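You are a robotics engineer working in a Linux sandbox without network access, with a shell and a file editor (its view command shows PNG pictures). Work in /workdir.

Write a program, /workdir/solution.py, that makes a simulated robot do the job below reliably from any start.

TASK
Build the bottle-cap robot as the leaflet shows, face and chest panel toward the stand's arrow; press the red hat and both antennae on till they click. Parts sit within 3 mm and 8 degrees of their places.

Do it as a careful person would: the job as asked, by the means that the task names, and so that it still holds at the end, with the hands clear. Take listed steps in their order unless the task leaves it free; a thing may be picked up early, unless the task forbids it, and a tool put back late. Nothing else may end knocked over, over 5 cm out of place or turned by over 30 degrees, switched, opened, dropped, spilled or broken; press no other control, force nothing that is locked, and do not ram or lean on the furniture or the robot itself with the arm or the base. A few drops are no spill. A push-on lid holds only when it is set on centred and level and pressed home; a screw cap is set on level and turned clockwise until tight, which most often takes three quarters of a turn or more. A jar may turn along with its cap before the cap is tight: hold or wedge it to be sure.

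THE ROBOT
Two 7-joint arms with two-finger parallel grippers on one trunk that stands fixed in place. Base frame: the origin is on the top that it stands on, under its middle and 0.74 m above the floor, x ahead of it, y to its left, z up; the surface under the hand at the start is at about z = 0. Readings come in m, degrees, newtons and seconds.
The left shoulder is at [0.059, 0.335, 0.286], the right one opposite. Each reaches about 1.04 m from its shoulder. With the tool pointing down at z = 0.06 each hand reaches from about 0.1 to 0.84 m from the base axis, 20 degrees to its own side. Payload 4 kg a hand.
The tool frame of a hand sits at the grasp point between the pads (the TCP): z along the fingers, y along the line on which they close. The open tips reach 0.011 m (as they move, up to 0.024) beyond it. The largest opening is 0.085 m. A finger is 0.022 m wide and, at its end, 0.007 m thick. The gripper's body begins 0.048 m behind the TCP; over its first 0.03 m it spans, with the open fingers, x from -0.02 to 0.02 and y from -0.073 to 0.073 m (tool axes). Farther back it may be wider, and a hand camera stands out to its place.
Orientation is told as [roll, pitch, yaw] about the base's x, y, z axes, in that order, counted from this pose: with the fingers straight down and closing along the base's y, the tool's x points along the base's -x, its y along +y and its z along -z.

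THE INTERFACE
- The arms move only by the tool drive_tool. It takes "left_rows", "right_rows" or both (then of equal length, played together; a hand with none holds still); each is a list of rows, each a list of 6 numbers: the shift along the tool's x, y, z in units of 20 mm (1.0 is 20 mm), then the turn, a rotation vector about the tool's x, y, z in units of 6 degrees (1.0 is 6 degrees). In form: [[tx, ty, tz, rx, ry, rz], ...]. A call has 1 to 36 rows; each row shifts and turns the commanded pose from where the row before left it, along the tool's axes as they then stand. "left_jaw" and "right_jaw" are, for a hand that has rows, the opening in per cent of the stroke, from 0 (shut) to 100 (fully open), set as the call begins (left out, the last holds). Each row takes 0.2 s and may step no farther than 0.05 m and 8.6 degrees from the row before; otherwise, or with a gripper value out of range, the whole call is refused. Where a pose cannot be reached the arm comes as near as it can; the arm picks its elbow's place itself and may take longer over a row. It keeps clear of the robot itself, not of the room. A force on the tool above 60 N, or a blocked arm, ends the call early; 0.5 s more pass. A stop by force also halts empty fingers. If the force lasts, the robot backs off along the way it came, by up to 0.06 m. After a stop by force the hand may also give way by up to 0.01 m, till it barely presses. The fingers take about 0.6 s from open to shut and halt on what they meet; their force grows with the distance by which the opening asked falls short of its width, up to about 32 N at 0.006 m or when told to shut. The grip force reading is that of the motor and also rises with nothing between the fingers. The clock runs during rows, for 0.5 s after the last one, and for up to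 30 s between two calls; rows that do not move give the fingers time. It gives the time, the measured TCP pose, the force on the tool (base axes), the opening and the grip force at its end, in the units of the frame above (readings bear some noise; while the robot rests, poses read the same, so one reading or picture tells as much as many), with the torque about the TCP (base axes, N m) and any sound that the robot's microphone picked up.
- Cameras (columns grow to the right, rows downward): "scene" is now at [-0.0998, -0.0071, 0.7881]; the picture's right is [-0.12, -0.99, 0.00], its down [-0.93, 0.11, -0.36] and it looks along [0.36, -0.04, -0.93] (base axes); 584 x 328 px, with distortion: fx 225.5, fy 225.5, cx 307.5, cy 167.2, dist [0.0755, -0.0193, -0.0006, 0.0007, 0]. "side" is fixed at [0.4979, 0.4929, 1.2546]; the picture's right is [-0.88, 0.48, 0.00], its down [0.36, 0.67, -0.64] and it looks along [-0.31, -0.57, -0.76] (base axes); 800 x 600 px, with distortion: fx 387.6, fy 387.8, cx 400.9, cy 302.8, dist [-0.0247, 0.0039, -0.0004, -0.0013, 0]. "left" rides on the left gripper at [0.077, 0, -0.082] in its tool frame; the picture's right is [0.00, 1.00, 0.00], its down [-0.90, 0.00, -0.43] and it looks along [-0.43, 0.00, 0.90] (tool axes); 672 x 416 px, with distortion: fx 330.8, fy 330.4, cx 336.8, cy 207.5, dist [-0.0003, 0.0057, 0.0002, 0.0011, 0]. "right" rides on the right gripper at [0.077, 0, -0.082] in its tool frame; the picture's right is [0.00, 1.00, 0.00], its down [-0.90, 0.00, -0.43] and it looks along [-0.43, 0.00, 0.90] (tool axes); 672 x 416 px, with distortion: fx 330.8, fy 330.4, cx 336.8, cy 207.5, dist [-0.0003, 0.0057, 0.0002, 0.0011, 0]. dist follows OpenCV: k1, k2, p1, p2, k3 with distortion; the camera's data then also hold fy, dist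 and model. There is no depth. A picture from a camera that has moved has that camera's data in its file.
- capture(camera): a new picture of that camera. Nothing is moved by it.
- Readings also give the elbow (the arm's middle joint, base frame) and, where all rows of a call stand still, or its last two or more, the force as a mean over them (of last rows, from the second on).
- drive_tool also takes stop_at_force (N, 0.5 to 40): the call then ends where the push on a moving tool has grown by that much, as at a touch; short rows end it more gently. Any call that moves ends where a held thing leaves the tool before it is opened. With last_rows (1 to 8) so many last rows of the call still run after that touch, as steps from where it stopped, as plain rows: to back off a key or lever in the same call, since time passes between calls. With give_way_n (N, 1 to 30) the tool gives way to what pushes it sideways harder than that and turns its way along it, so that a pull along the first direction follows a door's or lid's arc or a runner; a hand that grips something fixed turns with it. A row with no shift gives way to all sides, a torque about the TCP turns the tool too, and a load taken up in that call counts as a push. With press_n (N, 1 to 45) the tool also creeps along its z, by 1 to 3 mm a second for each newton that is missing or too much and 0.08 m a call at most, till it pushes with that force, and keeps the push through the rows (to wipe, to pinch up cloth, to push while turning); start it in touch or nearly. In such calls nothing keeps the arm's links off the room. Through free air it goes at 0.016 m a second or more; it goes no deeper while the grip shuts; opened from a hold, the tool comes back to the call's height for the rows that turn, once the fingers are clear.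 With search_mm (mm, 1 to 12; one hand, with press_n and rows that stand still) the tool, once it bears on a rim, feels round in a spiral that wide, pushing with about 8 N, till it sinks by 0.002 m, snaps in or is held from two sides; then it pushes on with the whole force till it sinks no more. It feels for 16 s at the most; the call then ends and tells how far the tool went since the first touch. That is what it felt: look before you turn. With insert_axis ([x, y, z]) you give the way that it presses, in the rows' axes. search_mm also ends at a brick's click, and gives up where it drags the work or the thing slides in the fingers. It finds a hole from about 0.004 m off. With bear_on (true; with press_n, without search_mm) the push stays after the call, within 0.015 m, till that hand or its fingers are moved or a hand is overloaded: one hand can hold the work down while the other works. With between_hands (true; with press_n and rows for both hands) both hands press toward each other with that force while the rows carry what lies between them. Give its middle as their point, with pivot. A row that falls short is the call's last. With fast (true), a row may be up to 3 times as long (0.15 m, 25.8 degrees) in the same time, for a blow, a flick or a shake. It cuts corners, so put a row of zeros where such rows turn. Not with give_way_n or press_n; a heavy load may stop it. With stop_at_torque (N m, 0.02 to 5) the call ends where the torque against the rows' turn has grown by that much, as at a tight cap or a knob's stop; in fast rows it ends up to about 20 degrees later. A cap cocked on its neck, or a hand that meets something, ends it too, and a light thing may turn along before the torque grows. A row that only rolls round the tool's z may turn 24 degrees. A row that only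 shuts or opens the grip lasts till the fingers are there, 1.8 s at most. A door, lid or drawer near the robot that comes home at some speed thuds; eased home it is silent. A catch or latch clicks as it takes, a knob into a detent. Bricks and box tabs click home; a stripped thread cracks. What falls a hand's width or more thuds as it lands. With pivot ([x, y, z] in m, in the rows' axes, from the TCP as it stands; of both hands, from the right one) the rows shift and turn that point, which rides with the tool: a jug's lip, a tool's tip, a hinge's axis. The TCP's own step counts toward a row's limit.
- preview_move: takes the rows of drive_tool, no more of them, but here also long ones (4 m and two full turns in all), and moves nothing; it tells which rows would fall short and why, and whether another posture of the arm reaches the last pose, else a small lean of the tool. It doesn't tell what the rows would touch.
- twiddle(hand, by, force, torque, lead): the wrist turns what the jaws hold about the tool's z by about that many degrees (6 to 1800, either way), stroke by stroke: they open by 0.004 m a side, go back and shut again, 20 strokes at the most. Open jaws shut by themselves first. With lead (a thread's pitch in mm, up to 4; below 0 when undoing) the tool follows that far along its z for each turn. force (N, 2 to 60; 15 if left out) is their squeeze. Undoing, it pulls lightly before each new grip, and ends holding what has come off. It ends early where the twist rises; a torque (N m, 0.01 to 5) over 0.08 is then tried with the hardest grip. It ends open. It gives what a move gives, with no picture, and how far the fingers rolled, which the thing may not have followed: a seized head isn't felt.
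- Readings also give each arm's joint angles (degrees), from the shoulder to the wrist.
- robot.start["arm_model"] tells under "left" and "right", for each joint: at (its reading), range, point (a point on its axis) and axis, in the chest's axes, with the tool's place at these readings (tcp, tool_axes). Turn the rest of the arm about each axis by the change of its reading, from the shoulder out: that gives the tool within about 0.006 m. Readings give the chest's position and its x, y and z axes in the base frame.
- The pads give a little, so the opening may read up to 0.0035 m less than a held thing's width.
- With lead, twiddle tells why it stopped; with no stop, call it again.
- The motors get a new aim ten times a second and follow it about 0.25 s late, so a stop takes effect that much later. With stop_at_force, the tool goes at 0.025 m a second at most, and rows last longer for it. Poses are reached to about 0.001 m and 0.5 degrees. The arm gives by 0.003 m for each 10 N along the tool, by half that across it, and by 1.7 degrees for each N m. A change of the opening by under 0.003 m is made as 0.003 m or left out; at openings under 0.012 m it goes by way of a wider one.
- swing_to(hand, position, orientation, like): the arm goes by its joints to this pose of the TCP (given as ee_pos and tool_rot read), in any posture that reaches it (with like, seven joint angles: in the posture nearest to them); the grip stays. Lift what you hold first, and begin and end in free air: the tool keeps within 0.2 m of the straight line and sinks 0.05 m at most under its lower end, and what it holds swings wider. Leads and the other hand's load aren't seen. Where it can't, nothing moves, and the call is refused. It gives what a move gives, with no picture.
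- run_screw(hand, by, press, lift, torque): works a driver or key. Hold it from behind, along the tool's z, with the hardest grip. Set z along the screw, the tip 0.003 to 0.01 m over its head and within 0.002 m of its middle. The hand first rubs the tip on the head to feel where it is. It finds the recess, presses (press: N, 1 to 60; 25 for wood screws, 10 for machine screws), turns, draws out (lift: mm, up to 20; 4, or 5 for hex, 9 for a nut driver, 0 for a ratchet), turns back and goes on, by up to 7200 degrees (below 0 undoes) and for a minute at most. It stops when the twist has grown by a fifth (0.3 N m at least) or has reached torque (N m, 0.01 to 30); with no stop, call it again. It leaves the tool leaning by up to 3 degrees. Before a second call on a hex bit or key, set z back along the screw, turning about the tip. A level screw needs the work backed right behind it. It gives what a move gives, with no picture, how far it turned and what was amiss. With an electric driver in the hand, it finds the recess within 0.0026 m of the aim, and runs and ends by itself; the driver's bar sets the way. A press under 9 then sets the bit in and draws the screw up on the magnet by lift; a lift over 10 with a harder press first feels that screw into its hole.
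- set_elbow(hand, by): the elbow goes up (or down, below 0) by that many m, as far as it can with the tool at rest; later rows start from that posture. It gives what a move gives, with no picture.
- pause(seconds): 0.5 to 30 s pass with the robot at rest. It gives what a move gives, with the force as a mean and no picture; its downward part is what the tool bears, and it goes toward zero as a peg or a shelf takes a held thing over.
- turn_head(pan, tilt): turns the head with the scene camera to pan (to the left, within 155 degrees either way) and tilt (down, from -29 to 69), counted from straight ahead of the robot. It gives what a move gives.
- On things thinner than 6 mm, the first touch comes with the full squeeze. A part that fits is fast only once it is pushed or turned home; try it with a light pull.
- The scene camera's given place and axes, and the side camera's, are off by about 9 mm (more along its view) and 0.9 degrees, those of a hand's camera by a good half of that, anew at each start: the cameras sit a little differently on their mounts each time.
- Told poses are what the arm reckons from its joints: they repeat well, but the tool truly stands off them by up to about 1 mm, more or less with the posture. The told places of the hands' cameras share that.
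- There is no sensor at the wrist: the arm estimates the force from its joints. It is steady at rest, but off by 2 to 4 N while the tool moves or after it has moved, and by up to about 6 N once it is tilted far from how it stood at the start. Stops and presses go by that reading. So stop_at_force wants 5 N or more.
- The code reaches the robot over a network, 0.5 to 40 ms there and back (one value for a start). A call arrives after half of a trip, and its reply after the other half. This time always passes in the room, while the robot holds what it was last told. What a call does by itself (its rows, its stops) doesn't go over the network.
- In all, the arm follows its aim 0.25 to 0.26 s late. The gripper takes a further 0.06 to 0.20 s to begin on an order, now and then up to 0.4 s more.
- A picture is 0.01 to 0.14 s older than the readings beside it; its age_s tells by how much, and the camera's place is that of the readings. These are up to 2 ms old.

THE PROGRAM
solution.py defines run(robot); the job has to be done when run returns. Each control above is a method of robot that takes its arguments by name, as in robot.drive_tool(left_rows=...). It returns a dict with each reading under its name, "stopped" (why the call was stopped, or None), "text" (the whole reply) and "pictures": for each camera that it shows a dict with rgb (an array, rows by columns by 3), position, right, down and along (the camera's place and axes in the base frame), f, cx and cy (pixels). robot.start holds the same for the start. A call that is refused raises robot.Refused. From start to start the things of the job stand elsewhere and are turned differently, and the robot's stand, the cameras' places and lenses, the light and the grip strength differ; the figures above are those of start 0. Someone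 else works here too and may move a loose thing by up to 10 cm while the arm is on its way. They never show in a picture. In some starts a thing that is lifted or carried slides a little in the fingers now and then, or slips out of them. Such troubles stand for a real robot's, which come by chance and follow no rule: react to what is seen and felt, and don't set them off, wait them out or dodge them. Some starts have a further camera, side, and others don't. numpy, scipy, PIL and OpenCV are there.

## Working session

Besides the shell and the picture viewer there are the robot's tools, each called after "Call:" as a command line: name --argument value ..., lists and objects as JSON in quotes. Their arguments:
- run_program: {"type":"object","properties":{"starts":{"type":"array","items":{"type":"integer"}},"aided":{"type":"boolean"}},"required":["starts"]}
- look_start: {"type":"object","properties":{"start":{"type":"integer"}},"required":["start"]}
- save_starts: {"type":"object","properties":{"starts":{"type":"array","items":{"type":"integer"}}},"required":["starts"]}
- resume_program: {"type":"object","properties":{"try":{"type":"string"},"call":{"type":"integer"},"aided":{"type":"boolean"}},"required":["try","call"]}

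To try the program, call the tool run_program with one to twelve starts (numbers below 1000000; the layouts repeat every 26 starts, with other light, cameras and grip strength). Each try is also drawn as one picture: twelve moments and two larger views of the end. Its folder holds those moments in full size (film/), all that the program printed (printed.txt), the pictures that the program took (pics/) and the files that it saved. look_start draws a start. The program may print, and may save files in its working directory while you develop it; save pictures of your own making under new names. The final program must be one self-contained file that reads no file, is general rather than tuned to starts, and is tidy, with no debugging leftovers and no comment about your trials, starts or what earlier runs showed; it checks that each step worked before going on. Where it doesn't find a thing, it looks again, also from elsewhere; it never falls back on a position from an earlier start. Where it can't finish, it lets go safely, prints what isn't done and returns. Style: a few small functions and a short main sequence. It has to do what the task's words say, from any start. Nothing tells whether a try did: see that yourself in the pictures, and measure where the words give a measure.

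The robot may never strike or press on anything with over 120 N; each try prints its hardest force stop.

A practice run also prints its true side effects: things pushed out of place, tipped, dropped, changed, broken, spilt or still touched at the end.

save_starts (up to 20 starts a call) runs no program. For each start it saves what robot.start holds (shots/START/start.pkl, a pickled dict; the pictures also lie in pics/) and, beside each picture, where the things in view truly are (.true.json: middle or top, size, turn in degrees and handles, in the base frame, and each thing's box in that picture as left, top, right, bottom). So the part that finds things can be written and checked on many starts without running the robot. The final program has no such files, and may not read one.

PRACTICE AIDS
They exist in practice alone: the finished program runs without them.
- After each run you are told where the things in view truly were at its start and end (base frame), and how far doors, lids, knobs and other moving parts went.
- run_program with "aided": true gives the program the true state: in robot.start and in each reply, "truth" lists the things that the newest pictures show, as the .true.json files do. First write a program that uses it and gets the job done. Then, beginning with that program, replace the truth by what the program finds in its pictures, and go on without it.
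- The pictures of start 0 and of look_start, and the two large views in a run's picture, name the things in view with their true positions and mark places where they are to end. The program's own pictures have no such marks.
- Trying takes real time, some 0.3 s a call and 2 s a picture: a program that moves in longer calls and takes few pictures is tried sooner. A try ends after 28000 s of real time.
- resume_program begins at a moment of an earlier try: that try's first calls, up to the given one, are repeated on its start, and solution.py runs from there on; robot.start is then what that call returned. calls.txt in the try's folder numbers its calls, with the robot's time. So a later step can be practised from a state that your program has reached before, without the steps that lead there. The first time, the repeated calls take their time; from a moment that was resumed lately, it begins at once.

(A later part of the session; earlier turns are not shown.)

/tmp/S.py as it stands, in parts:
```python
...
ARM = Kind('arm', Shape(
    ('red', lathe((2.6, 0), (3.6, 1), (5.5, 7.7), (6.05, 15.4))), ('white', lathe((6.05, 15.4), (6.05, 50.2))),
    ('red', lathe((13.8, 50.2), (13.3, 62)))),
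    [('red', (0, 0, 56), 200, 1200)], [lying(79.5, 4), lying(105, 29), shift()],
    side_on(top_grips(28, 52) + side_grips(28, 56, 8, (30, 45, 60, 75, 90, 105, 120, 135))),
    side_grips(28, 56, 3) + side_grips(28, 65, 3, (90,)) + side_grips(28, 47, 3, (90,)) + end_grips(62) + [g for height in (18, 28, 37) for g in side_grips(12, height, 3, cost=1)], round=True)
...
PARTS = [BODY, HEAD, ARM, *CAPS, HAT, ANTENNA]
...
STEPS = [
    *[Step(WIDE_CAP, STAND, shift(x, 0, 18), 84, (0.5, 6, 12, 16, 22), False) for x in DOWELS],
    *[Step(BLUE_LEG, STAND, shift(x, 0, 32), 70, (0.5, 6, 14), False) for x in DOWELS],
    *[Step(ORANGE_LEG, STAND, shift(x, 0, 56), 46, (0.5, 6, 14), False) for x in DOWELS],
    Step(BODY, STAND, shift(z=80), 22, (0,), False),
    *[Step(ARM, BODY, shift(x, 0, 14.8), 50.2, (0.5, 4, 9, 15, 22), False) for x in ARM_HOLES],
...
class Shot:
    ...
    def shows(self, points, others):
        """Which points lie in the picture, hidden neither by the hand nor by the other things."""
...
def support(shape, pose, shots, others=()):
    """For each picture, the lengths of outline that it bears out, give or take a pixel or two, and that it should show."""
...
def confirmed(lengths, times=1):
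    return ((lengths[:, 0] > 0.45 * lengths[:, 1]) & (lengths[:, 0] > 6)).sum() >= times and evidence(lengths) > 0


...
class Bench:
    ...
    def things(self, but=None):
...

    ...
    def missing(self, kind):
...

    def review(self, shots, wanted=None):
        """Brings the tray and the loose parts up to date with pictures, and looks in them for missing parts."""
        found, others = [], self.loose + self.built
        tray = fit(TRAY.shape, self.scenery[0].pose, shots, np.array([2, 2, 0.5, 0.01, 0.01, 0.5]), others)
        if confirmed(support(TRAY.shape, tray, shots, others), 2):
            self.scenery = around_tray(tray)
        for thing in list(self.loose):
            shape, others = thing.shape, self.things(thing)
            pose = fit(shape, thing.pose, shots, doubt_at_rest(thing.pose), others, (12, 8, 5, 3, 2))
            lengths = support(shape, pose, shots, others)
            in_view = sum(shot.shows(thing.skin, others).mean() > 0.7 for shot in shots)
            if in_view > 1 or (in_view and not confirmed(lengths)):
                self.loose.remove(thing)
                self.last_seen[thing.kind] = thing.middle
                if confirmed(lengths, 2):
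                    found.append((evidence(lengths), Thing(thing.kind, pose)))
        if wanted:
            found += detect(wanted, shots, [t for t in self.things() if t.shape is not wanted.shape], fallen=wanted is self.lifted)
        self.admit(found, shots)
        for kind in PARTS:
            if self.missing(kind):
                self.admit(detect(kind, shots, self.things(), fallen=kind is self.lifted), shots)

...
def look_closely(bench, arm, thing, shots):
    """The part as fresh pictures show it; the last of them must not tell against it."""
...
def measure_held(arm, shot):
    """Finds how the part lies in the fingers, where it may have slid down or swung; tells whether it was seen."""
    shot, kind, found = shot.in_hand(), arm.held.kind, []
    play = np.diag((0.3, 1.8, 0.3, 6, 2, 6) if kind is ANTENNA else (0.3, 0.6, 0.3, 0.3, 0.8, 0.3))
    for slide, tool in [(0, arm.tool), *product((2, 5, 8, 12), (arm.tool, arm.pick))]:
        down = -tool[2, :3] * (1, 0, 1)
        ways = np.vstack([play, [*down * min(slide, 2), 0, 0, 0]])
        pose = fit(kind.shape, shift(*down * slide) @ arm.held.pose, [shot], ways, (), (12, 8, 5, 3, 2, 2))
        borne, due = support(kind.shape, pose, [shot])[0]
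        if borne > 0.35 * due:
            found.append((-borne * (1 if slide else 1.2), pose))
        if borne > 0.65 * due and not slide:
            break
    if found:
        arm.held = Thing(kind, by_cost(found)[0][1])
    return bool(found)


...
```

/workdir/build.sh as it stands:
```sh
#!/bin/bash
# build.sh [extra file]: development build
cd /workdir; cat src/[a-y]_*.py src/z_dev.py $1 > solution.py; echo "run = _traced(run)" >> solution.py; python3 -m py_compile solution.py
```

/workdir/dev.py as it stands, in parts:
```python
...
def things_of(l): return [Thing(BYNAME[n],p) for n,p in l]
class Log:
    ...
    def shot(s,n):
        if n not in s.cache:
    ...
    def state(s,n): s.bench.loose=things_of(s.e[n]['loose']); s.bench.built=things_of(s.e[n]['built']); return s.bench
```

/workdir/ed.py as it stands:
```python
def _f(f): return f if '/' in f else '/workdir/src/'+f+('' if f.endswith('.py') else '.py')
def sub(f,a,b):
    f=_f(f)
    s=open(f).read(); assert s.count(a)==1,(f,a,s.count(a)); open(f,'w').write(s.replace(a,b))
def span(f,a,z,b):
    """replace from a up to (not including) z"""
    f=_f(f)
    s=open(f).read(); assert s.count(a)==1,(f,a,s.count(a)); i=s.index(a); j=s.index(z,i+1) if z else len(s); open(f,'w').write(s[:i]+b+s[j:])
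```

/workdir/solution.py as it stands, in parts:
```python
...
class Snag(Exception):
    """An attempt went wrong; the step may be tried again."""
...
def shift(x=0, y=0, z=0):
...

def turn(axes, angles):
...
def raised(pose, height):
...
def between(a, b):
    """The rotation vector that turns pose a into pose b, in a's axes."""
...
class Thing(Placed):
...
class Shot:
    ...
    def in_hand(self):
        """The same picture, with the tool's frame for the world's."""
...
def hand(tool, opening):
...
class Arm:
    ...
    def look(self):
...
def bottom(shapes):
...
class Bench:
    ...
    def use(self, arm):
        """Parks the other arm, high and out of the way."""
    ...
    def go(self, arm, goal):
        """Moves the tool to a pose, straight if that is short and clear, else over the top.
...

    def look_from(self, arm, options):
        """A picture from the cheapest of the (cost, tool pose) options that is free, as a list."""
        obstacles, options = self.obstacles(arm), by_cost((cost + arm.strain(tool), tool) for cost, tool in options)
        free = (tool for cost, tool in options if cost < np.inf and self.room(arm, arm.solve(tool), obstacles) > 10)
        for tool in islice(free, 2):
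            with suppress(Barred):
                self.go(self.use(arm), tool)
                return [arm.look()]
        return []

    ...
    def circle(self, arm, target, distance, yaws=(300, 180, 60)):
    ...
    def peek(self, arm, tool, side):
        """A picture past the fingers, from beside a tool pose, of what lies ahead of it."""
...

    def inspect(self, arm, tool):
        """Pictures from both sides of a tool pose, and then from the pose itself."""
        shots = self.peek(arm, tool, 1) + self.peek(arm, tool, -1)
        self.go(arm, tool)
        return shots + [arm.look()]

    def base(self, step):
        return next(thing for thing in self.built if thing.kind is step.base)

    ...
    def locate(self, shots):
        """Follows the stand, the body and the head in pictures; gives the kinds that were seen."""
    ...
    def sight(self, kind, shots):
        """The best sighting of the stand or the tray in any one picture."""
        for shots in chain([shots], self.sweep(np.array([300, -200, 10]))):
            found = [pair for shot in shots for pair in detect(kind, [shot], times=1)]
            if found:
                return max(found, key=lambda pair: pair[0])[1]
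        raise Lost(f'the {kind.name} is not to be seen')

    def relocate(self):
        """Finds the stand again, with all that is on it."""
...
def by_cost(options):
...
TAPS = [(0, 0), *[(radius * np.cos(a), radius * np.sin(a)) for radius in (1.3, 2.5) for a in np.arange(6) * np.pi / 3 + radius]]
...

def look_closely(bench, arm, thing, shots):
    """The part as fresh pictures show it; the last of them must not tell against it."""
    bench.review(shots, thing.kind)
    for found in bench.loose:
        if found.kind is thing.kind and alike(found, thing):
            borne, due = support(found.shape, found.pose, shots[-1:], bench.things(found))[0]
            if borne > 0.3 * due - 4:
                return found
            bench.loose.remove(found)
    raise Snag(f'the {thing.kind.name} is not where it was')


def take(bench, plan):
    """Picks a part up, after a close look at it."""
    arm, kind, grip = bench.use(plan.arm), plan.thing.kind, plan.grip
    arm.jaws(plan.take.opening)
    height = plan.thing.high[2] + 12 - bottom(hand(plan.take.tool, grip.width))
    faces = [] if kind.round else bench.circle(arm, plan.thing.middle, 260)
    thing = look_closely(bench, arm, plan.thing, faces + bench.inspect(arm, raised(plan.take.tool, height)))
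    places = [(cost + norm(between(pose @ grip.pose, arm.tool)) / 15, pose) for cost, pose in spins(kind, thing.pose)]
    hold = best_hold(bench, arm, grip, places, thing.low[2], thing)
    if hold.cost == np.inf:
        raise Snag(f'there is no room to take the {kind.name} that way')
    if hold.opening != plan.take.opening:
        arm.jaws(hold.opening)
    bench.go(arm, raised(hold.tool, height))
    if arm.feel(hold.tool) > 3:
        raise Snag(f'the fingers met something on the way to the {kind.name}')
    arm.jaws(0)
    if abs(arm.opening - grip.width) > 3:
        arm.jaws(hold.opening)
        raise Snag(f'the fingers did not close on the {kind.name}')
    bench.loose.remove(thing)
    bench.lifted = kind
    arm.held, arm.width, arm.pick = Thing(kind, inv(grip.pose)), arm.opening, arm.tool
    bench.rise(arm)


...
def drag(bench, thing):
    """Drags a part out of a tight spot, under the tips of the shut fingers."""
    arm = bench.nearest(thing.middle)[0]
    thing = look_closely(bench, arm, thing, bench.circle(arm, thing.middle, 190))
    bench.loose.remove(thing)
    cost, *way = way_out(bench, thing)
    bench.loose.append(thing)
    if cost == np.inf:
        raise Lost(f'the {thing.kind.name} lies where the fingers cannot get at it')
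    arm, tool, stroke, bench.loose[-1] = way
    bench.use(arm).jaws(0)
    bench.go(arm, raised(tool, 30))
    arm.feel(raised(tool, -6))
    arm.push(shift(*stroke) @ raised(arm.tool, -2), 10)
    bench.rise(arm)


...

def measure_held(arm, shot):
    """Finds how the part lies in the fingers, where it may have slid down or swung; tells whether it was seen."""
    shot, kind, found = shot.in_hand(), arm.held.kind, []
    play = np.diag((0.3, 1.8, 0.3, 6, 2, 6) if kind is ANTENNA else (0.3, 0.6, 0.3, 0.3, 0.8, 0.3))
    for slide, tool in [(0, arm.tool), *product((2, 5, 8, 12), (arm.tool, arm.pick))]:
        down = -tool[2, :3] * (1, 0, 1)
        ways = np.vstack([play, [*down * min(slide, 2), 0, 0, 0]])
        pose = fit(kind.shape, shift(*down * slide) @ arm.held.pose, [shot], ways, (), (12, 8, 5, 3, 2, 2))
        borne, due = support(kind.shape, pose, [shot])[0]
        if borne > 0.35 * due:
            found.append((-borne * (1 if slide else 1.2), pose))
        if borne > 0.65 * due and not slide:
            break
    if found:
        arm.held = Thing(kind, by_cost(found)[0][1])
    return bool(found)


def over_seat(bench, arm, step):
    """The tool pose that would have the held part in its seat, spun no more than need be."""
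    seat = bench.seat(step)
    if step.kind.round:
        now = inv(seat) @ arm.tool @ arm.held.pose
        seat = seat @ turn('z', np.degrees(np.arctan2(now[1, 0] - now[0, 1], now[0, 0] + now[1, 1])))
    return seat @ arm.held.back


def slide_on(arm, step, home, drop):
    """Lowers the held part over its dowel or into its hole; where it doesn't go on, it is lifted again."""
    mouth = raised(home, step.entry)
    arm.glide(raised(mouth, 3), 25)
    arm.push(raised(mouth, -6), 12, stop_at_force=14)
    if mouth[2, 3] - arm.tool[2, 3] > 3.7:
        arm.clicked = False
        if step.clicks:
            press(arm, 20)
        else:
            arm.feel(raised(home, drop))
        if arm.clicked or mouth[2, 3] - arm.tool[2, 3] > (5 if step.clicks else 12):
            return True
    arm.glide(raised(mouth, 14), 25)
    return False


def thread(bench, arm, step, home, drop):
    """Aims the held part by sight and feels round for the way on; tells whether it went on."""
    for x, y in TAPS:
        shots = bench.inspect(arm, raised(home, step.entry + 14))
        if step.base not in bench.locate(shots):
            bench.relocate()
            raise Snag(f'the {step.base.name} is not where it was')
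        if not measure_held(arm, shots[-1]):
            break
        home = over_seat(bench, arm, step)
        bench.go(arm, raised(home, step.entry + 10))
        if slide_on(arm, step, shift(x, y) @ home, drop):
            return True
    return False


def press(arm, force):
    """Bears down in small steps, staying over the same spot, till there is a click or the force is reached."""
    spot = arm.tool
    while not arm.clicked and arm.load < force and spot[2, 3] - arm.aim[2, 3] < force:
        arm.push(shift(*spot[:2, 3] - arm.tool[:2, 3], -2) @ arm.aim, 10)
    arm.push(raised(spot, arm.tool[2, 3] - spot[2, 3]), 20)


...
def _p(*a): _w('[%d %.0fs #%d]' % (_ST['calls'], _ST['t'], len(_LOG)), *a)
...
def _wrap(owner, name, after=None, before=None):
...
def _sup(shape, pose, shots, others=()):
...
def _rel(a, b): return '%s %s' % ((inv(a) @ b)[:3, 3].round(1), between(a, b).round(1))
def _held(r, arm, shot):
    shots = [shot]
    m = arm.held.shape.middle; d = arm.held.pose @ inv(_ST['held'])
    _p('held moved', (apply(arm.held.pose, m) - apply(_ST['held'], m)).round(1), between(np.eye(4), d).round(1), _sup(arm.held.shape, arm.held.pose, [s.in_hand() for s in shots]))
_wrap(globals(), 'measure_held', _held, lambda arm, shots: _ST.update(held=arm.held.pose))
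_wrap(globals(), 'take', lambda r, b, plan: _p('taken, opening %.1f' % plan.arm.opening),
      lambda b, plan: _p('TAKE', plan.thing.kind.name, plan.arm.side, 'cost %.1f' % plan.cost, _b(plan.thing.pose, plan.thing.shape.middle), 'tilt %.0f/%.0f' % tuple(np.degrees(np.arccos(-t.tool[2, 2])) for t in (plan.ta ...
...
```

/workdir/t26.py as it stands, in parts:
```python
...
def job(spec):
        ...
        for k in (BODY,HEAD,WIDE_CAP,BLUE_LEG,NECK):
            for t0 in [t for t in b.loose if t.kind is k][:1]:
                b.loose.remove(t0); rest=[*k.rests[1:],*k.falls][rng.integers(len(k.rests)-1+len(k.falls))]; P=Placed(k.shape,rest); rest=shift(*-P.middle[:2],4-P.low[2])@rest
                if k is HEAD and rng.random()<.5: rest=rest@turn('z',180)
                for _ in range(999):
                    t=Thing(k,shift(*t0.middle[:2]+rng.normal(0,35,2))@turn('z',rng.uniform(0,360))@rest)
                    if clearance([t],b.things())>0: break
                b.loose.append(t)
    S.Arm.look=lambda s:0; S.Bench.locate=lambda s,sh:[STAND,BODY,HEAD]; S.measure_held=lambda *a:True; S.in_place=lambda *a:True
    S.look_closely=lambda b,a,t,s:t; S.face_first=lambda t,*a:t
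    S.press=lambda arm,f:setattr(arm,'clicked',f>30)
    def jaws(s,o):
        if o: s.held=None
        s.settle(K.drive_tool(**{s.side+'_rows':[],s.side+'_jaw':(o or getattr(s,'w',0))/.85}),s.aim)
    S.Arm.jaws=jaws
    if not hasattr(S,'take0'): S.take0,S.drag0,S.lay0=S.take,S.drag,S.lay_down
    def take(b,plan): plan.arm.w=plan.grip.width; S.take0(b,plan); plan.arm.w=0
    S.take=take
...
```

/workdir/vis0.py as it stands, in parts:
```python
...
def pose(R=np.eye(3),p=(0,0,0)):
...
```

```bash
cd /workdir && python3 - <<'E'
from ed import *
sub('e_bench','''            in_view = sum(shot.shows(thing.skin, others).mean() > 0.7 for shot in shots)
            if in_view > 1 or (in_view and not confirmed(lengths)):
''','''            in_view = sum(shot.shows(thing.skin[thing.skin[:, 2] > thing.middle[2]], others).mean() > 0.7 for shot in shots)
            if in_view > 1 or (in_view and not confirmed(lengths)) or (thing.kind is wanted and confirmed(lengths, 2)):
''')
E
cat > t40.py <<'E'
"""replays the close looks"""
from dev import *
import multiprocessing as mp, itertools, warnings; warnings.simplefilter('ignore')
def job(name):
    try: L=Log(name)
    except Exception as e: return name+' -'
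    out=[name]
    groups=[]; 
    for n,e in enumerate(L.e):
        if 'take' in e['stack'] or ('circle' in e['stack'] and 'find' not in e['stack'] and 'sweep' not in e['stack'] and 'survey' not in e['stack'] and 'square_head' not in e['stack'] and n>17):
            if groups and groups[-1][-1]==n-1 and not (L.e[n-1]['stack'][-1]=='inspect'): groups[-1].append(n)
            else: groups.append([n])
    for g in groups:
        if L.e[g[-1]]['stack'][-1]!='inspect': continue
        b=L.state(g[0]); kind=STEPS[len(b.built)-1].kind; tool=L.e[g[-1]]['tool']
        c=[t for t in b.loose if t.kind is kind]
        if not c: continue
        t=min(c,key=lambda t:norm((t.middle-tool[:3,3])[:2])); shots=[L.shot(n) for n in g]; before=len(b.loose); b.lifted=None
        nxt=L.e[min(g[-1]+1,len(L.e)-1)]; was='ok' if nxt['held'] else 'snag'
        try:
            f=look_closely(b,None,t,shots); l=support(f.shape,f.pose,shots,b.things(f)); r='ok'; s='moved %.1f sup %s'%(norm(f.middle-t.middle),(l[:,0]/(l[:,1]+1e-9)).round(2))
        except Snag: r='snag'; s=''
        miss=[k.name for k in PARTS if b.missing(k)]
        if r!=was or r=='snag' or miss or kind is ARM or l[-1,0]<.45*l[-1,1]: out.append('   %d %s was %s now %s %s %s'%(g[0],kind.name,was,r,s,miss))
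    return '\n'.join(out)
if __name__=='__main__':
    with mp.Pool(2) as p:
        for r in p.imap(job,[os.path.basename(d) for a in sys.argv[1:] for d in sorted(glob.glob('runs/%s*'%a))]): print(r,flush=True)
E
OMP_NUM_THREADS=1 timeout 570 python3 t40.py 020
```

```text
020_start18
   26 wide cap was ok now ok moved 2.6 sup [0.82 0.83 0.43] []
   77 arm was ok now ok moved 4.3 sup [0.71 0.7  0.79] []
   85 arm was snag now ok moved 2.8 sup [0.8 0.7 0.7] []
   88 arm was ok now ok moved 5.5 sup [0.84 0.81 0.78] []
   131 antenna was snag now ok moved 1.7 sup [0.74 0.76 0.88] []
020_start23
   42 blue leg piece was snag now snag  ['blue leg piece']
   83 arm was ok now ok moved 3.6 sup [0.74 0.72 0.79] []
   91 arm was ok now ok moved 5.1 sup [0.81 0.87 0.85] []
   134 antenna was snag now ok moved 4.2 sup [0.85 0.88 0.82] []
   140 antenna was snag now snag  []
   149 antenna was snag now ok moved 4.8 sup [0.84 0.82 0.72] []
020_start26
   94 arm was ok now ok moved 2.8 sup [0.78 0.74 0.76] []
   102 arm was ok now ok moved 5.1 sup [0.88 0.76 0.88] []
   145 antenna was snag now ok moved 2.5 sup [0.93 0.91 0.96] []
020_start27 -
020_start28
   34 blue leg piece was snag now snag  []
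   80 arm was ok now ok moved 3.3 sup [0.75 0.71 0.72] []
   88 arm was snag now ok moved 1.3 sup [0.79 0.81 0.75] []
   91 arm was ok now ok moved 5.4 sup [0.84 0.84 0.79] []
020_start29
   77 arm was ok now ok moved 4.1 sup [0.65 0.69 0.77] []
   85 arm was snag now snag  []
   88 arm was snag now ok moved 0.9 sup [0.77 0.78 0.75] []
   91 arm was ok now ok moved 2.5 sup [0.84 0.82 0.78] []
   126 antenna was snag now ok moved 1.4 sup [0.83 0.78 0.88] []
   137 antenna was snag now ok moved 5.1 sup [0.87 0.85 0.82] []
020_start30 -
020_start31
   34 blue leg piece was snag now snag  ['blue leg piece']
   82 arm was snag now ok moved 4.0 sup [0.77 0.76 0.77] []
   88 arm was ok now ok moved 4.3 sup [0.7  0.74 0.71] []
   96 arm was ok now ok moved 5.0 sup [0.59 0.62 0.69] []
   131 antenna was snag now ok moved 1.9 sup [0.86 0.81 0.82] []
   142 antenna was ok now snag  []
020_start32
   77 arm was snag now ok moved 4.5 sup [0.62 0.74 0.8 ] []
   83 arm was snag now ok moved 4.6 sup [0.65 0.75 0.81] []
   89 arm was snag now ok moved 3.7 sup [0.66 0.75 0.79] []
   95 arm was snag now ok moved 4.9 sup [0.66 0.76 0.8 ] []
   101 arm was snag now ok moved 3.5 sup [0.7  0.73 0.8 ] []
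   107 arm was snag now ok moved 5.2 sup [0.73 0.76 0.79] []
   113 arm was snag now snag  []
   119 arm was snag now ok moved 5.6 sup [0.71 0.63 0.76] []
020_start40 -
020_start41
   83 arm was ok now ok moved 2.2 sup [0.7  0.7  0.74] []
   91 arm was snag now ok moved 2.9 sup [0.85 0.85 0.83] []
   94 arm was ok now ok moved 1.9 sup [0.8  0.84 0.84] []
   139 antenna was snag now ok moved 2.6 sup [0.81 0.77 0.75] []
020_start8
   26 wide cap was snag now snag  ['wide cap']
   86 arm was ok now ok moved 4.1 sup [0.72 0.75 0.7 ] []
   103 arm was snag now ok moved 1.7 sup [0.81 0.85 0.82] []
   106 arm was snag now ok moved 2.0 sup [0.9  0.9  0.78] []
   109 arm was ok now ok moved 4.7 sup [0.83 0.83 0.79] []
   152 antenna was snag now ok moved 3.7 sup [0.82 0.84 0.86] []
```

```bash
cd /workdir && sed -e "s/s='moved %.1f sup %s'%(norm(f.middle-t.middle),/s='old %s new %s sup %s'%(t.middle.round(1),f.middle.round(1),/" -e "s/        if not c: continue/        if not c or kind is not ARM: continue/" t40.py > t41.py && OMP_NUM_THREADS=1 timeout 570 python3 t41.py 020; python3 vw.py a 020_start32:113 020_start32:114 020_start32:115  020_start31:142 020_start31:143 020_start31:144
```

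```text
020_start18
   77 arm was ok now ok old [ 231.  -355.6   33.1] new [ 234.1 -356.8   35.8] sup [0.71 0.7  0.79] []
   85 arm was snag now ok old [ 164.1 -506.8   11.3] new [ 161.7 -508.3   11.5] sup [0.8 0.7 0.7] []
   88 arm was ok now ok old [ 307.4 -432.7   16. ] new [ 312.7 -431.4   15.7] sup [0.84 0.81 0.78] []
020_start23
   83 arm was ok now ok old [ 228.1 -351.3   33.6] new [ 230.9 -351.2   35.6] sup [0.7  0.74 0.81] []
   91 arm was ok now ok old [ 178.4 -577.7   17.7] new [ 180.9 -577.2   22.1] sup [0.81 0.87 0.85] []
020_start26
   94 arm was ok now ok old [ 227.6 -186.    34.3] new [ 228.6 -184.4   36.4] sup [0.78 0.74 0.76] []
   102 arm was ok now ok old [ 250.7 -338.2   12.2] new [ 251.4 -335.6   16.5] sup [0.88 0.76 0.88] []
020_start27 -
020_start28
   80 arm was ok now ok old [ 277.7 -301.    33.5] new [ 279.7 -300.8   36.2] sup [0.75 0.71 0.72] []
   88 arm was snag now ok old [ 242.2 -381.    15.6] new [ 242.  -382.2   15.4] sup [0.79 0.81 0.75] []
   91 arm was ok now ok old [ 354.2 -375.4   17.8] new [ 349.7 -374.2   15.2] sup [0.84 0.84 0.79] []
020_start29
   77 arm was ok now ok old [ 226.1 -351.7   34.1] new [ 229.7 -351.4   36.1] sup [0.65 0.68 0.76] []
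   85 arm was snag now snag  []
   88 arm was snag now ok old [  87.  -456.6   14.3] new [  86.9 -456.2   13.4] sup [0.77 0.78 0.75] []
   91 arm was ok now ok old [ 304.5 -427.5   18.1] new [ 306.4 -427.2   16.5] sup [0.84 0.82 0.78] []
020_start30 -
020_start31
   82 arm was snag now ok old [ 226.9 -152.    33.2] new [ 229.2 -151.4   36.4] sup [0.79 0.75 0.75] []
   88 arm was ok now ok old [ 230.9 -151.3   33. ] new [ 227.8 -149.8   35.5] sup [0.72 0.74 0.75] []
   96 arm was ok now ok old [  98.8 -232.1    7.6] new [ 100.3 -232.5   12.4] sup [0.59 0.62 0.69] []
020_start32
   77 arm was snag now ok old [ 245.9 -357.6   33.5] new [ 246.9 -361.1   36.1] sup [0.62 0.74 0.8 ] []
   83 arm was snag now ok old [ 249.1 -359.    32.8] new [ 246.4 -361.1   36. ] sup [0.65 0.75 0.81] []
   89 arm was snag now ok old [ 249.  -358.9   33. ] new [ 247.3 -360.2   36. ] sup [0.66 0.75 0.79] []
   95 arm was snag now ok old [ 249.  -359.1   32.9] new [ 245.6 -361.4   35.6] sup [0.66 0.76 0.8 ] []
   101 arm was snag now ok old [ 249.  -358.8   32.8] new [ 247.2 -359.8   35.6] sup [0.7  0.73 0.8 ] []
   107 arm was snag now ok old [ 248.9 -359.2   33.4] new [ 245.3 -361.9   35.8] sup [0.73 0.76 0.79] []
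   113 arm was snag now snag  []
   119 arm was snag now ok old [ 249.1 -358.8   32.9] new [ 244.6 -358.3   36.2] sup [0.71 0.63 0.76] []
020_start40 -
020_start41
   83 arm was ok now ok old [ 230.8 -150.3   33.9] new [ 229.8 -149.    35.4] sup [0.7  0.7  0.74] []
   91 arm was snag now ok old [ 212.5 -231.2   13.9] new [ 213.6 -229.8   16.1] sup [0.85 0.85 0.83] []
   94 arm was ok now ok old [ 333.5 -227.1   16. ] new [ 335.4 -227.    16.4] sup [0.8  0.84 0.84] []
020_start8
   86 arm was ok now ok old [ 284.1 -313.2   34.3] new [ 286.5 -311.    36.6] sup [0.72 0.75 0.7 ] []
   103 arm was snag now ok old [ 304.1 -412.1   16.2] new [ 303.5 -410.6   16.6] sup [0.81 0.85 0.82] []
   106 arm was snag now ok old [ 303.5 -410.6   16.6] new [ 301.5 -410.6   16.9] sup [0.9  0.9  0.78] []
   109 arm was ok now ok old [ 361.2 -383.    16.7] new [ 365.7 -381.8   15.9] sup [0.83 0.83 0.79] []
```

View /workdir/v/a.png

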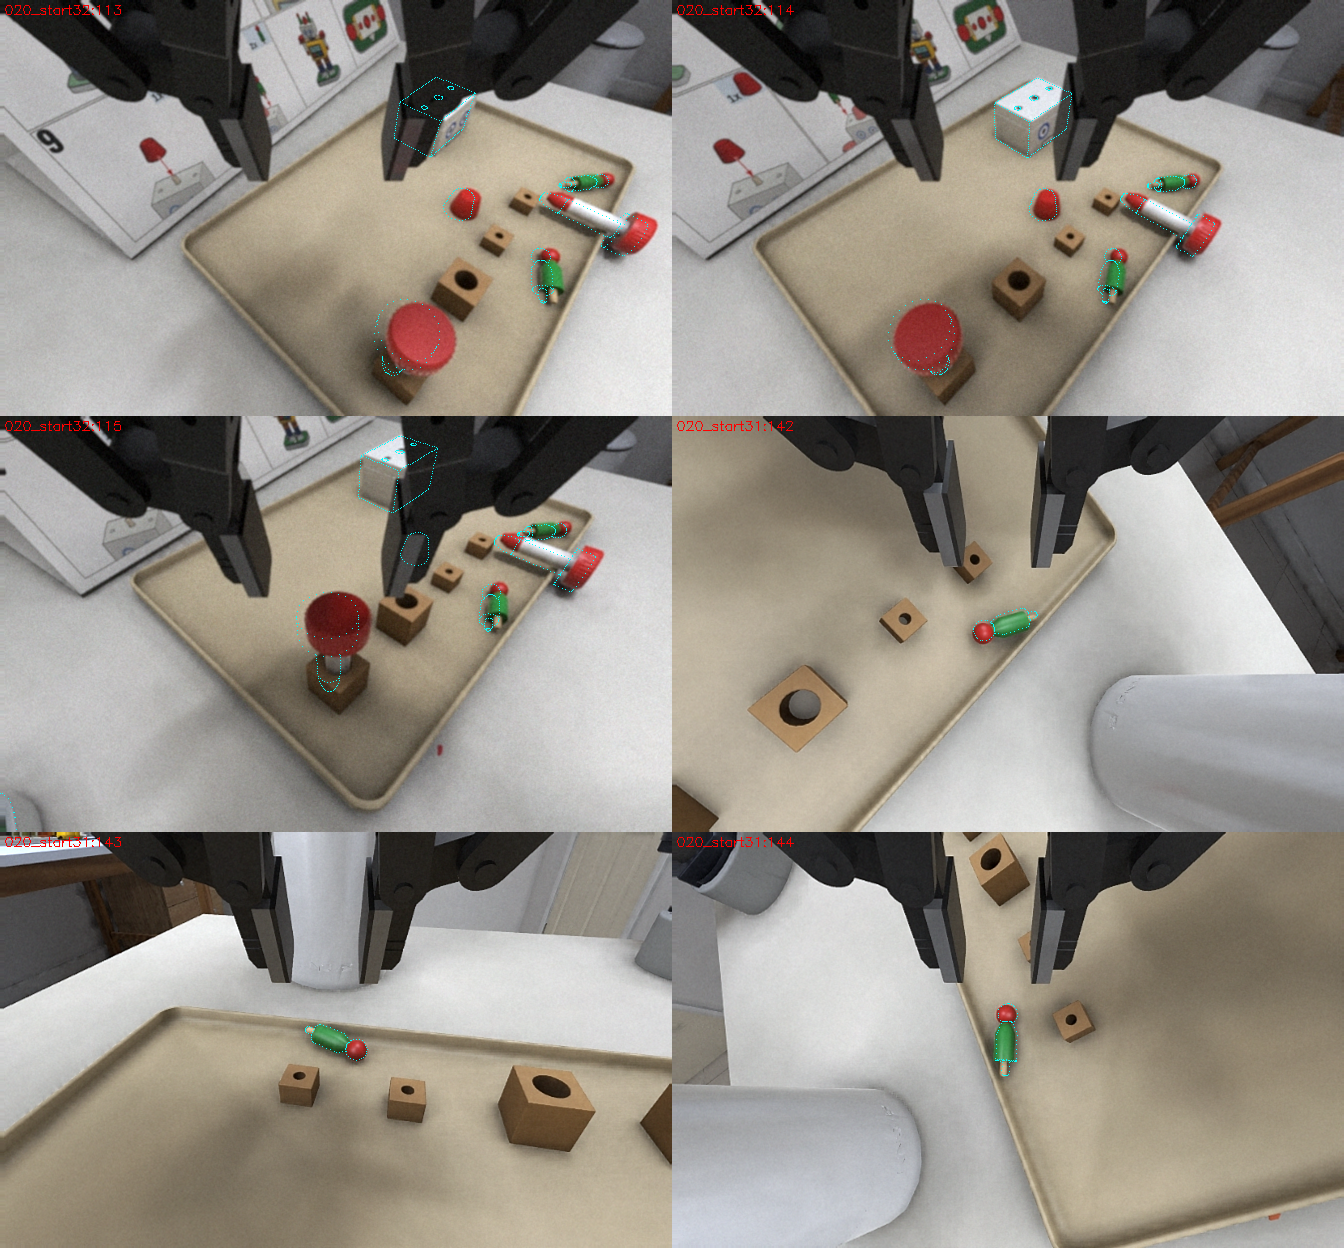

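```bash
cd /workdir && python3 - <<'E'
from ed import *
sub('g_job','product((2, 5, 8, 12), (arm.tool, arm.pick))','product((2, 5, 8, 12, 17), (arm.tool, arm.pick))')
E
cat > t42.py <<'E'
"""measure_held at the second peek and again at the hover, against once at the hover"""
from dev import *
import multiprocessing as mp, warnings; warnings.simplefilter('ignore')
def job(name):
    try: L=Log(name)
    except Exception as e: return name+' -',[]
    out=[name]; rows=[]
    for n,e in enumerate(L.e):
        if e['held'] and e['stack'][-1]=='inspect' and L.e[n-1]['held']:
            a=L.arms[e['side']]; s2,s3=L.shot(n-1),L.shot(n); h0=things_of(e['held'])[0]
            k=max(m for m in range(n) if not L.e[m]['held']); a.pick=L.e[k]['tool']
            a.held=h0; a.tool=e['tool']; ok1=measure_held(a,s3); h1=a.held
            a.held=h0; a.tool=L.e[n-1]['tool']; ok2=measure_held(a,s2); h2=a.held
            a.tool=e['tool']; ok3=measure_held(a,s3); h3=a.held; a.held=None
            tip=lambda h:h.pose[:3,3]; R=e['tool'][:3,:3]
            d=R@(tip(h3)-tip(h1)); rows.append((h0.kind.name,ok1,ok2,ok3,norm(d[:2]),abs(d[2])))
            if not(ok1 and ok2 and ok3) or norm(d[:2])>.5 or abs(d[2])>1 or norm(tip(h1)-tip(h0))>3:
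                out.append('   %d %s %s once %s peek %s twice %s'%(n,h0.kind.name,(ok1,ok2,ok3),*[(R@(tip(h)-tip(h0))).round(1) for h in (h1,h2,h3)]))
    return '\n'.join(out),rows
if __name__=='__main__':
    A=[]
    with mp.Pool(2) as p:
        for r,rows in p.imap(job,[os.path.basename(d) for a in sys.argv[1:] for d in sorted(glob.glob('runs/%s*'%a))]): print(r,flush=True); A+=rows
    for k in {r[0] for r in A}:
        x=np.array([r[1:] for r in A if r[0]==k],float); print(k,len(x),x.mean(0),x[:,3:].max(0))
E
OMP_NUM_THREADS=1 timeout 570 python3 t42.py 020 016
```

```text
020_start18
020_start23
   131 antenna (True, True, True) once [-0.1  0.3  0.1] peek [-2.5  0.7  0.1] twice [-0.6  0.6  0.1]
020_start26
   76 body (True, True, True) once [ -1.2  -0.2 -14. ] peek [ -1.4   0.2 -14.1] twice [ -2.2  -0.2 -14.1]
   82 body (True, True, True) once [ -1.5   0.  -14.1] peek [ -1.2   0.1 -14.1] twice [ -2.3   0.  -14. ]
   85 body (True, True, True) once [-3.1 -0.2 -1. ] peek [-3.2 -0.3 -1. ] twice [-3.3 -0.3 -1.1]
   91 body (True, True, True) once [-8.  -0.5 -4.9] peek [-8.  -0.5 -4.9] twice [-9.2 -0.5 -4.5]
020_start27 -
020_start28
   131 antenna (True, True, True) once [-0.4  1.1  0.2] peek [-0.8  0.5  2.4] twice [-0.3  1.1  2.5]
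020_start29
   82 arm (True, True, True) once [0.4 0.2 0. ] peek [ 0.4  0.3 -0.1] twice [0.8 0.6 0.1]
   115 head (True, True, True) once [ 0.8 -0.5 -9. ] peek [ 0.8 -0.5 -9. ] twice [ 0.9 -0.7 -9. ]
020_start30 -
020_start31
   93 arm (True, True, True) once [-0.3 -1.3 -0.3] peek [-0.1 -1.1 -0.3] twice [-0.3 -1.9 -0.3]
   109 neck cap (True, True, True) once [-0.7  1.  -2.2] peek [-0.7  0.9 -2.2] twice [-1.3  1.8 -4.2]
020_start32
020_start40 -
020_start41
020_start8
   45 blue leg piece (True, True, True) once [-0.7  0.4  0. ] peek [-0.7  0.4  0. ] twice [-1.2  0.6 -0.3]
   149 antenna (True, True, True) once [ 0.5 -0.7  0.1] peek [ 1.  -0.8  0.2] twice [ 1.7 -0.3  0.3]
016_start11
016_start12
   95 body (True, True, True) once [-1.5  2.4 -1.2] peek [-1.5  2.4 -1.2] twice [-1.5  2.8 -1.4]
   144 hat (True, True, True) once [ 0.   0.1 -2.3] peek [ 0.2 -0.4 -1.4] twice [ 0.2 -0.5 -1.6]
   170 antenna (True, True, True) once [-0.4  0.3 -1.8] peek [ 0.6 -0.8 -0.8] twice [-0.1 -0.1 -1.4]
016_start17
   63 orange leg piece (True, True, True) once [ 0.4  0.5 -0.3] peek [ 0.5  0.6 -0.4] twice [ 0.6  1.  -0.7]
   82 arm (True, True, True) once [-0.6  1.1  0.2] peek [-0.4  1.1  0.2] twice [-0.4  1.6  0.4]
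   90 arm (True, True, True) once [ 0.2 -0.2  3.6] peek [-0.1 -0.5  0.4] twice [ 0.2 -0.7  3. ]
   109 head (True, True, True) once [ 0.1  0.1 -6.7] peek [ 0.1  0.1 -6.5] twice [ 0.1  0.1 -6.7]
   131 antenna (True, True, True) once [0.  0.  0.1] peek [0.3 1.6 2.6] twice [-0.3  1.8  2.7]
016_start18
   69 orange leg piece (True, True, True) once [ 0.5  0.  -0.5] peek [ 0.5 -0.  -0.5] twice [ 1.   0.  -0.9]
016_start19
   98 neck cap (True, True, True) once [0.2 0.1 4.4] peek [0.2 0.1 4.5] twice [0.2 0.1 4.5]
   109 head (True, True, True) once [ -0.1   0.2 -12.6] peek [ -0.    0.1 -12.6] twice [  0.1   0.  -12.6]
016_start20
016_start21
   80 body (True, True, True) once [ 0.4 -1.9 -9.6] peek [ 0.3 -1.6 -9.3] twice [ 0.2 -2.5 -9.7]
   88 arm (True, True, True) once [-0.1  1.  -0.2] peek [ 0.1  1.1 -0.2] twice [ 0.4  1.7 -0.1]
016_start22
   82 arm (True, True, True) once [-0.2  0.9 -0.1] peek [-0.1  0.8 -0.1] twice [-0.   1.3 -0.1]
016_start23
   47 blue leg piece (True, True, True) once [-0.1  1.2  0.2] peek [-0.3  1.2  0.1] twice [-0.2  1.9 -0.1]
   74 body (True, True, True) once [0.2 0.5 2.4] peek [0.1 0.6 2.5] twice [0.1 1.  3. ]
   82 arm (True, True, True) once [0.4 0.2 0.1] peek [0.5 0.3 0.1] twice [0.7 0.7 0.3]
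016_start24
   39 blue leg piece (True, True, True) once [-0.6 -0.6 -0.2] peek [-0.6 -0.6 -0.2] twice [-1.  -0.9 -0.6]
016_start25
   88 arm (True, True, True) once [0.3 0.3 0.1] peek [0.2 0.4 0.1] twice [0.7 0.7 0.1]
016_start8
   45 blue leg piece (True, True, True) once [-0.4  0.7  0.1] peek [-0.4  0.7  0.1] twice [-0.7  1.1 -0.2]
body 24 [1.   1.   1.   0.31 0.27] [1.15 0.75]
hat 19 [1.   1.   1.   0.11 0.1 ] [0.63 0.66]
head 19 [1.   1.   1.   0.09 0.05] [0.26 0.11]
antenna 41 [1.   1.   1.   0.2  0.18] [1.8  2.58]
blue leg piece 48 [1.   1.   1.   0.3  0.21] [0.62 0.5 ]
arm 45 [1.   1.   1.   0.27 0.13] [0.86 0.67]
neck cap 20 [1.   1.   1.   0.09 0.15] [0.99 1.98]
orange leg piece 43 [1.  1.  1.  0.3 0.2] [0.51 0.39]
wide cap 44 [1.   1.   1.   0.04 0.07] [0.1  0.29]
```

```bash
cd /workdir && python3 - <<'E'
from ed import *
sub('g_job','''def measure_held(arm, shot):
    """Finds how the part lies in the fingers, where it may have slid down or swung; tells whether it was seen."""''','''def as_held(arm, shot):
    """The part as it lies in the fingers, where it may have slid down or swung; None if it isn't seen."""''')
sub('g_job','''    if found:
        arm.held = Thing(kind, by_cost(found)[0][1])
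    return bool(found)
''','''    return Thing(kind, by_cost(found)[0][1]) if found else None
''')
span('g_job','def over_seat(','def slide_on(','''def over_seat(step, seat, tool, held):
    """The tool pose that would have the held part in its seat, spun no more than need be."""
    if step.kind.round:
        now = inv(seat) @ tool @ held.pose
        seat = seat @ turn('z', np.degrees(np.arctan2(now[1, 0] - now[0, 1], now[0, 0] + now[1, 1])))
    return seat @ held.back


''')
span('g_job','def thread(','def press(','''def thread(bench, arm, step, home, drop):
    """Aims the held part by sight and feels round for the way on; tells whether it went on."""
    for x, y in TAPS:
        shots = bench.peeks(arm, raised(home, step.entry + 14))
        held = shots and as_held(arm, shots[-1])
        if held:
            home = over_seat(step, bench.seat(step), arm.tool, held)
        shots += bench.look_at(arm, raised(home, step.entry + 14))
        if step.base not in bench.locate(shots):
            bench.relocate()
            raise Snag(f'the {step.base.name} is not where it was')
        held = as_held(arm, shots[-1])
        if not held:
            break
        arm.held, home = held, over_seat(step, bench.seat(step), arm.tool, held)
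        bench.go(arm, raised(home, step.entry + 10))
        if slide_on(arm, step, shift(x, y) @ home, drop):
            return True
    return False


''')
span('e_bench','    def inspect(self','    def base(self','''    def peeks(self, arm, tool):
        return self.peek(arm, tool, 1) + self.peek(arm, tool, -1)

    def look_at(self, arm, tool):
        self.go(arm, tool)
        return [arm.look()]

''')
sub('e_bench','''                self.go(self.use(arm), tool)
                return [arm.look()]
''','''                return self.shoot(self.use(arm), tool)
''')
sub('e_bench','''    def look_at(self, arm, tool):
        self.go(arm, tool)
        return [arm.look()]

''','')
sub('e_bench','''    def look_from(self, arm, options):''','''    def shoot(self, arm, tool):
        """A picture from a tool pose, as a list."""
        self.go(arm, tool)
        return [arm.look()]

    def look_from(self, arm, options):''')
sub('g_job','bench.look_at(','bench.shoot(')
sub('g_job','''    height = plan.thing.high[2] + 12 - bottom(hand(plan.take.tool, grip.width))
    faces = [] if kind.round else bench.circle(arm, plan.thing.middle, 260)
    thing = look_closely(bench, arm, plan.thing, faces + bench.inspect(arm, raised(plan.take.tool, height)))
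''','''    height = plan.thing.high[2] + 12 - bottom(hand(plan.take.tool, grip.width))
    above = raised(plan.take.tool, height)
    faces = [] if kind.round else bench.circle(arm, plan.thing.middle, 260)
    thing = look_closely(bench, plan.thing, faces + bench.peeks(arm, above) + bench.shoot(arm, above))
''')
sub('g_job','def look_closely(bench, arm, thing, shots):','def look_closely(bench, thing, shots):')
sub('g_job','look_closely(bench, arm, thing, bench.circle','look_closely(bench, thing, bench.circle')
span('z_dev','def _held(r, arm, shot):',"_wrap(globals(), 'take'",'''def _held(r, arm, shot):
    if not r: return _p('held not seen')
    m = r.shape.middle; d = r.pose @ arm.held.back
    _p('held moved', (r.middle - arm.held.middle).round(1), between(np.eye(4), d).round(1), _sup(r.shape, r.pose, [shot.in_hand()]))
_wrap(globals(), 'as_held', _held)
''')
sub('./t26.py','S.measure_held=lambda *a:True','S.as_held=lambda a,s:a.held')
sub('./t26.py','S.look_closely=lambda b,a,t,s:t','S.look_closely=lambda b,t,s:t')
E
./build.sh; grep -n "inspect\|measure_held" solution.py; OMP_NUM_THREADS=1 timeout 560 python3 t26.py 0 4 6 8; ls runs/020_start8 runs/020_start8/film; head -c 600 runs/020_start8/printed.txt; cat truth.txt | head -3 | cut -c1-300
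```

```text
0 t=751 cpu=25 14 lay
4 t=697 cpu=11 
6 t=652 cpu=11 
8 t=755 cpu=36 9 lay; 14 lay
runs/020_start8:
calls.txt
film
film.png
log.pkl
log.txt
pics
printed.txt
solution.py

runs/020_start8/film:
00_0s.png
01_43s.png
02_92s.png
03_140s.png
04_202s.png
05_285s.png
06_437s.png
07_612s.png
08_764s.png
09_899s.png
10_1114s.png
11_1284s.png
== start 0 [0.4226, 0.181, 0.2956] [0.4369, -0.1434, 0.2602] [-6.7, 68.8] (328, 584) 225.5 330.8
    antenna        [0.066, -0.212, 0.006] -179.0 90 
    antenna        [0.271, -0.396, 0.01] -20.0 90 
```

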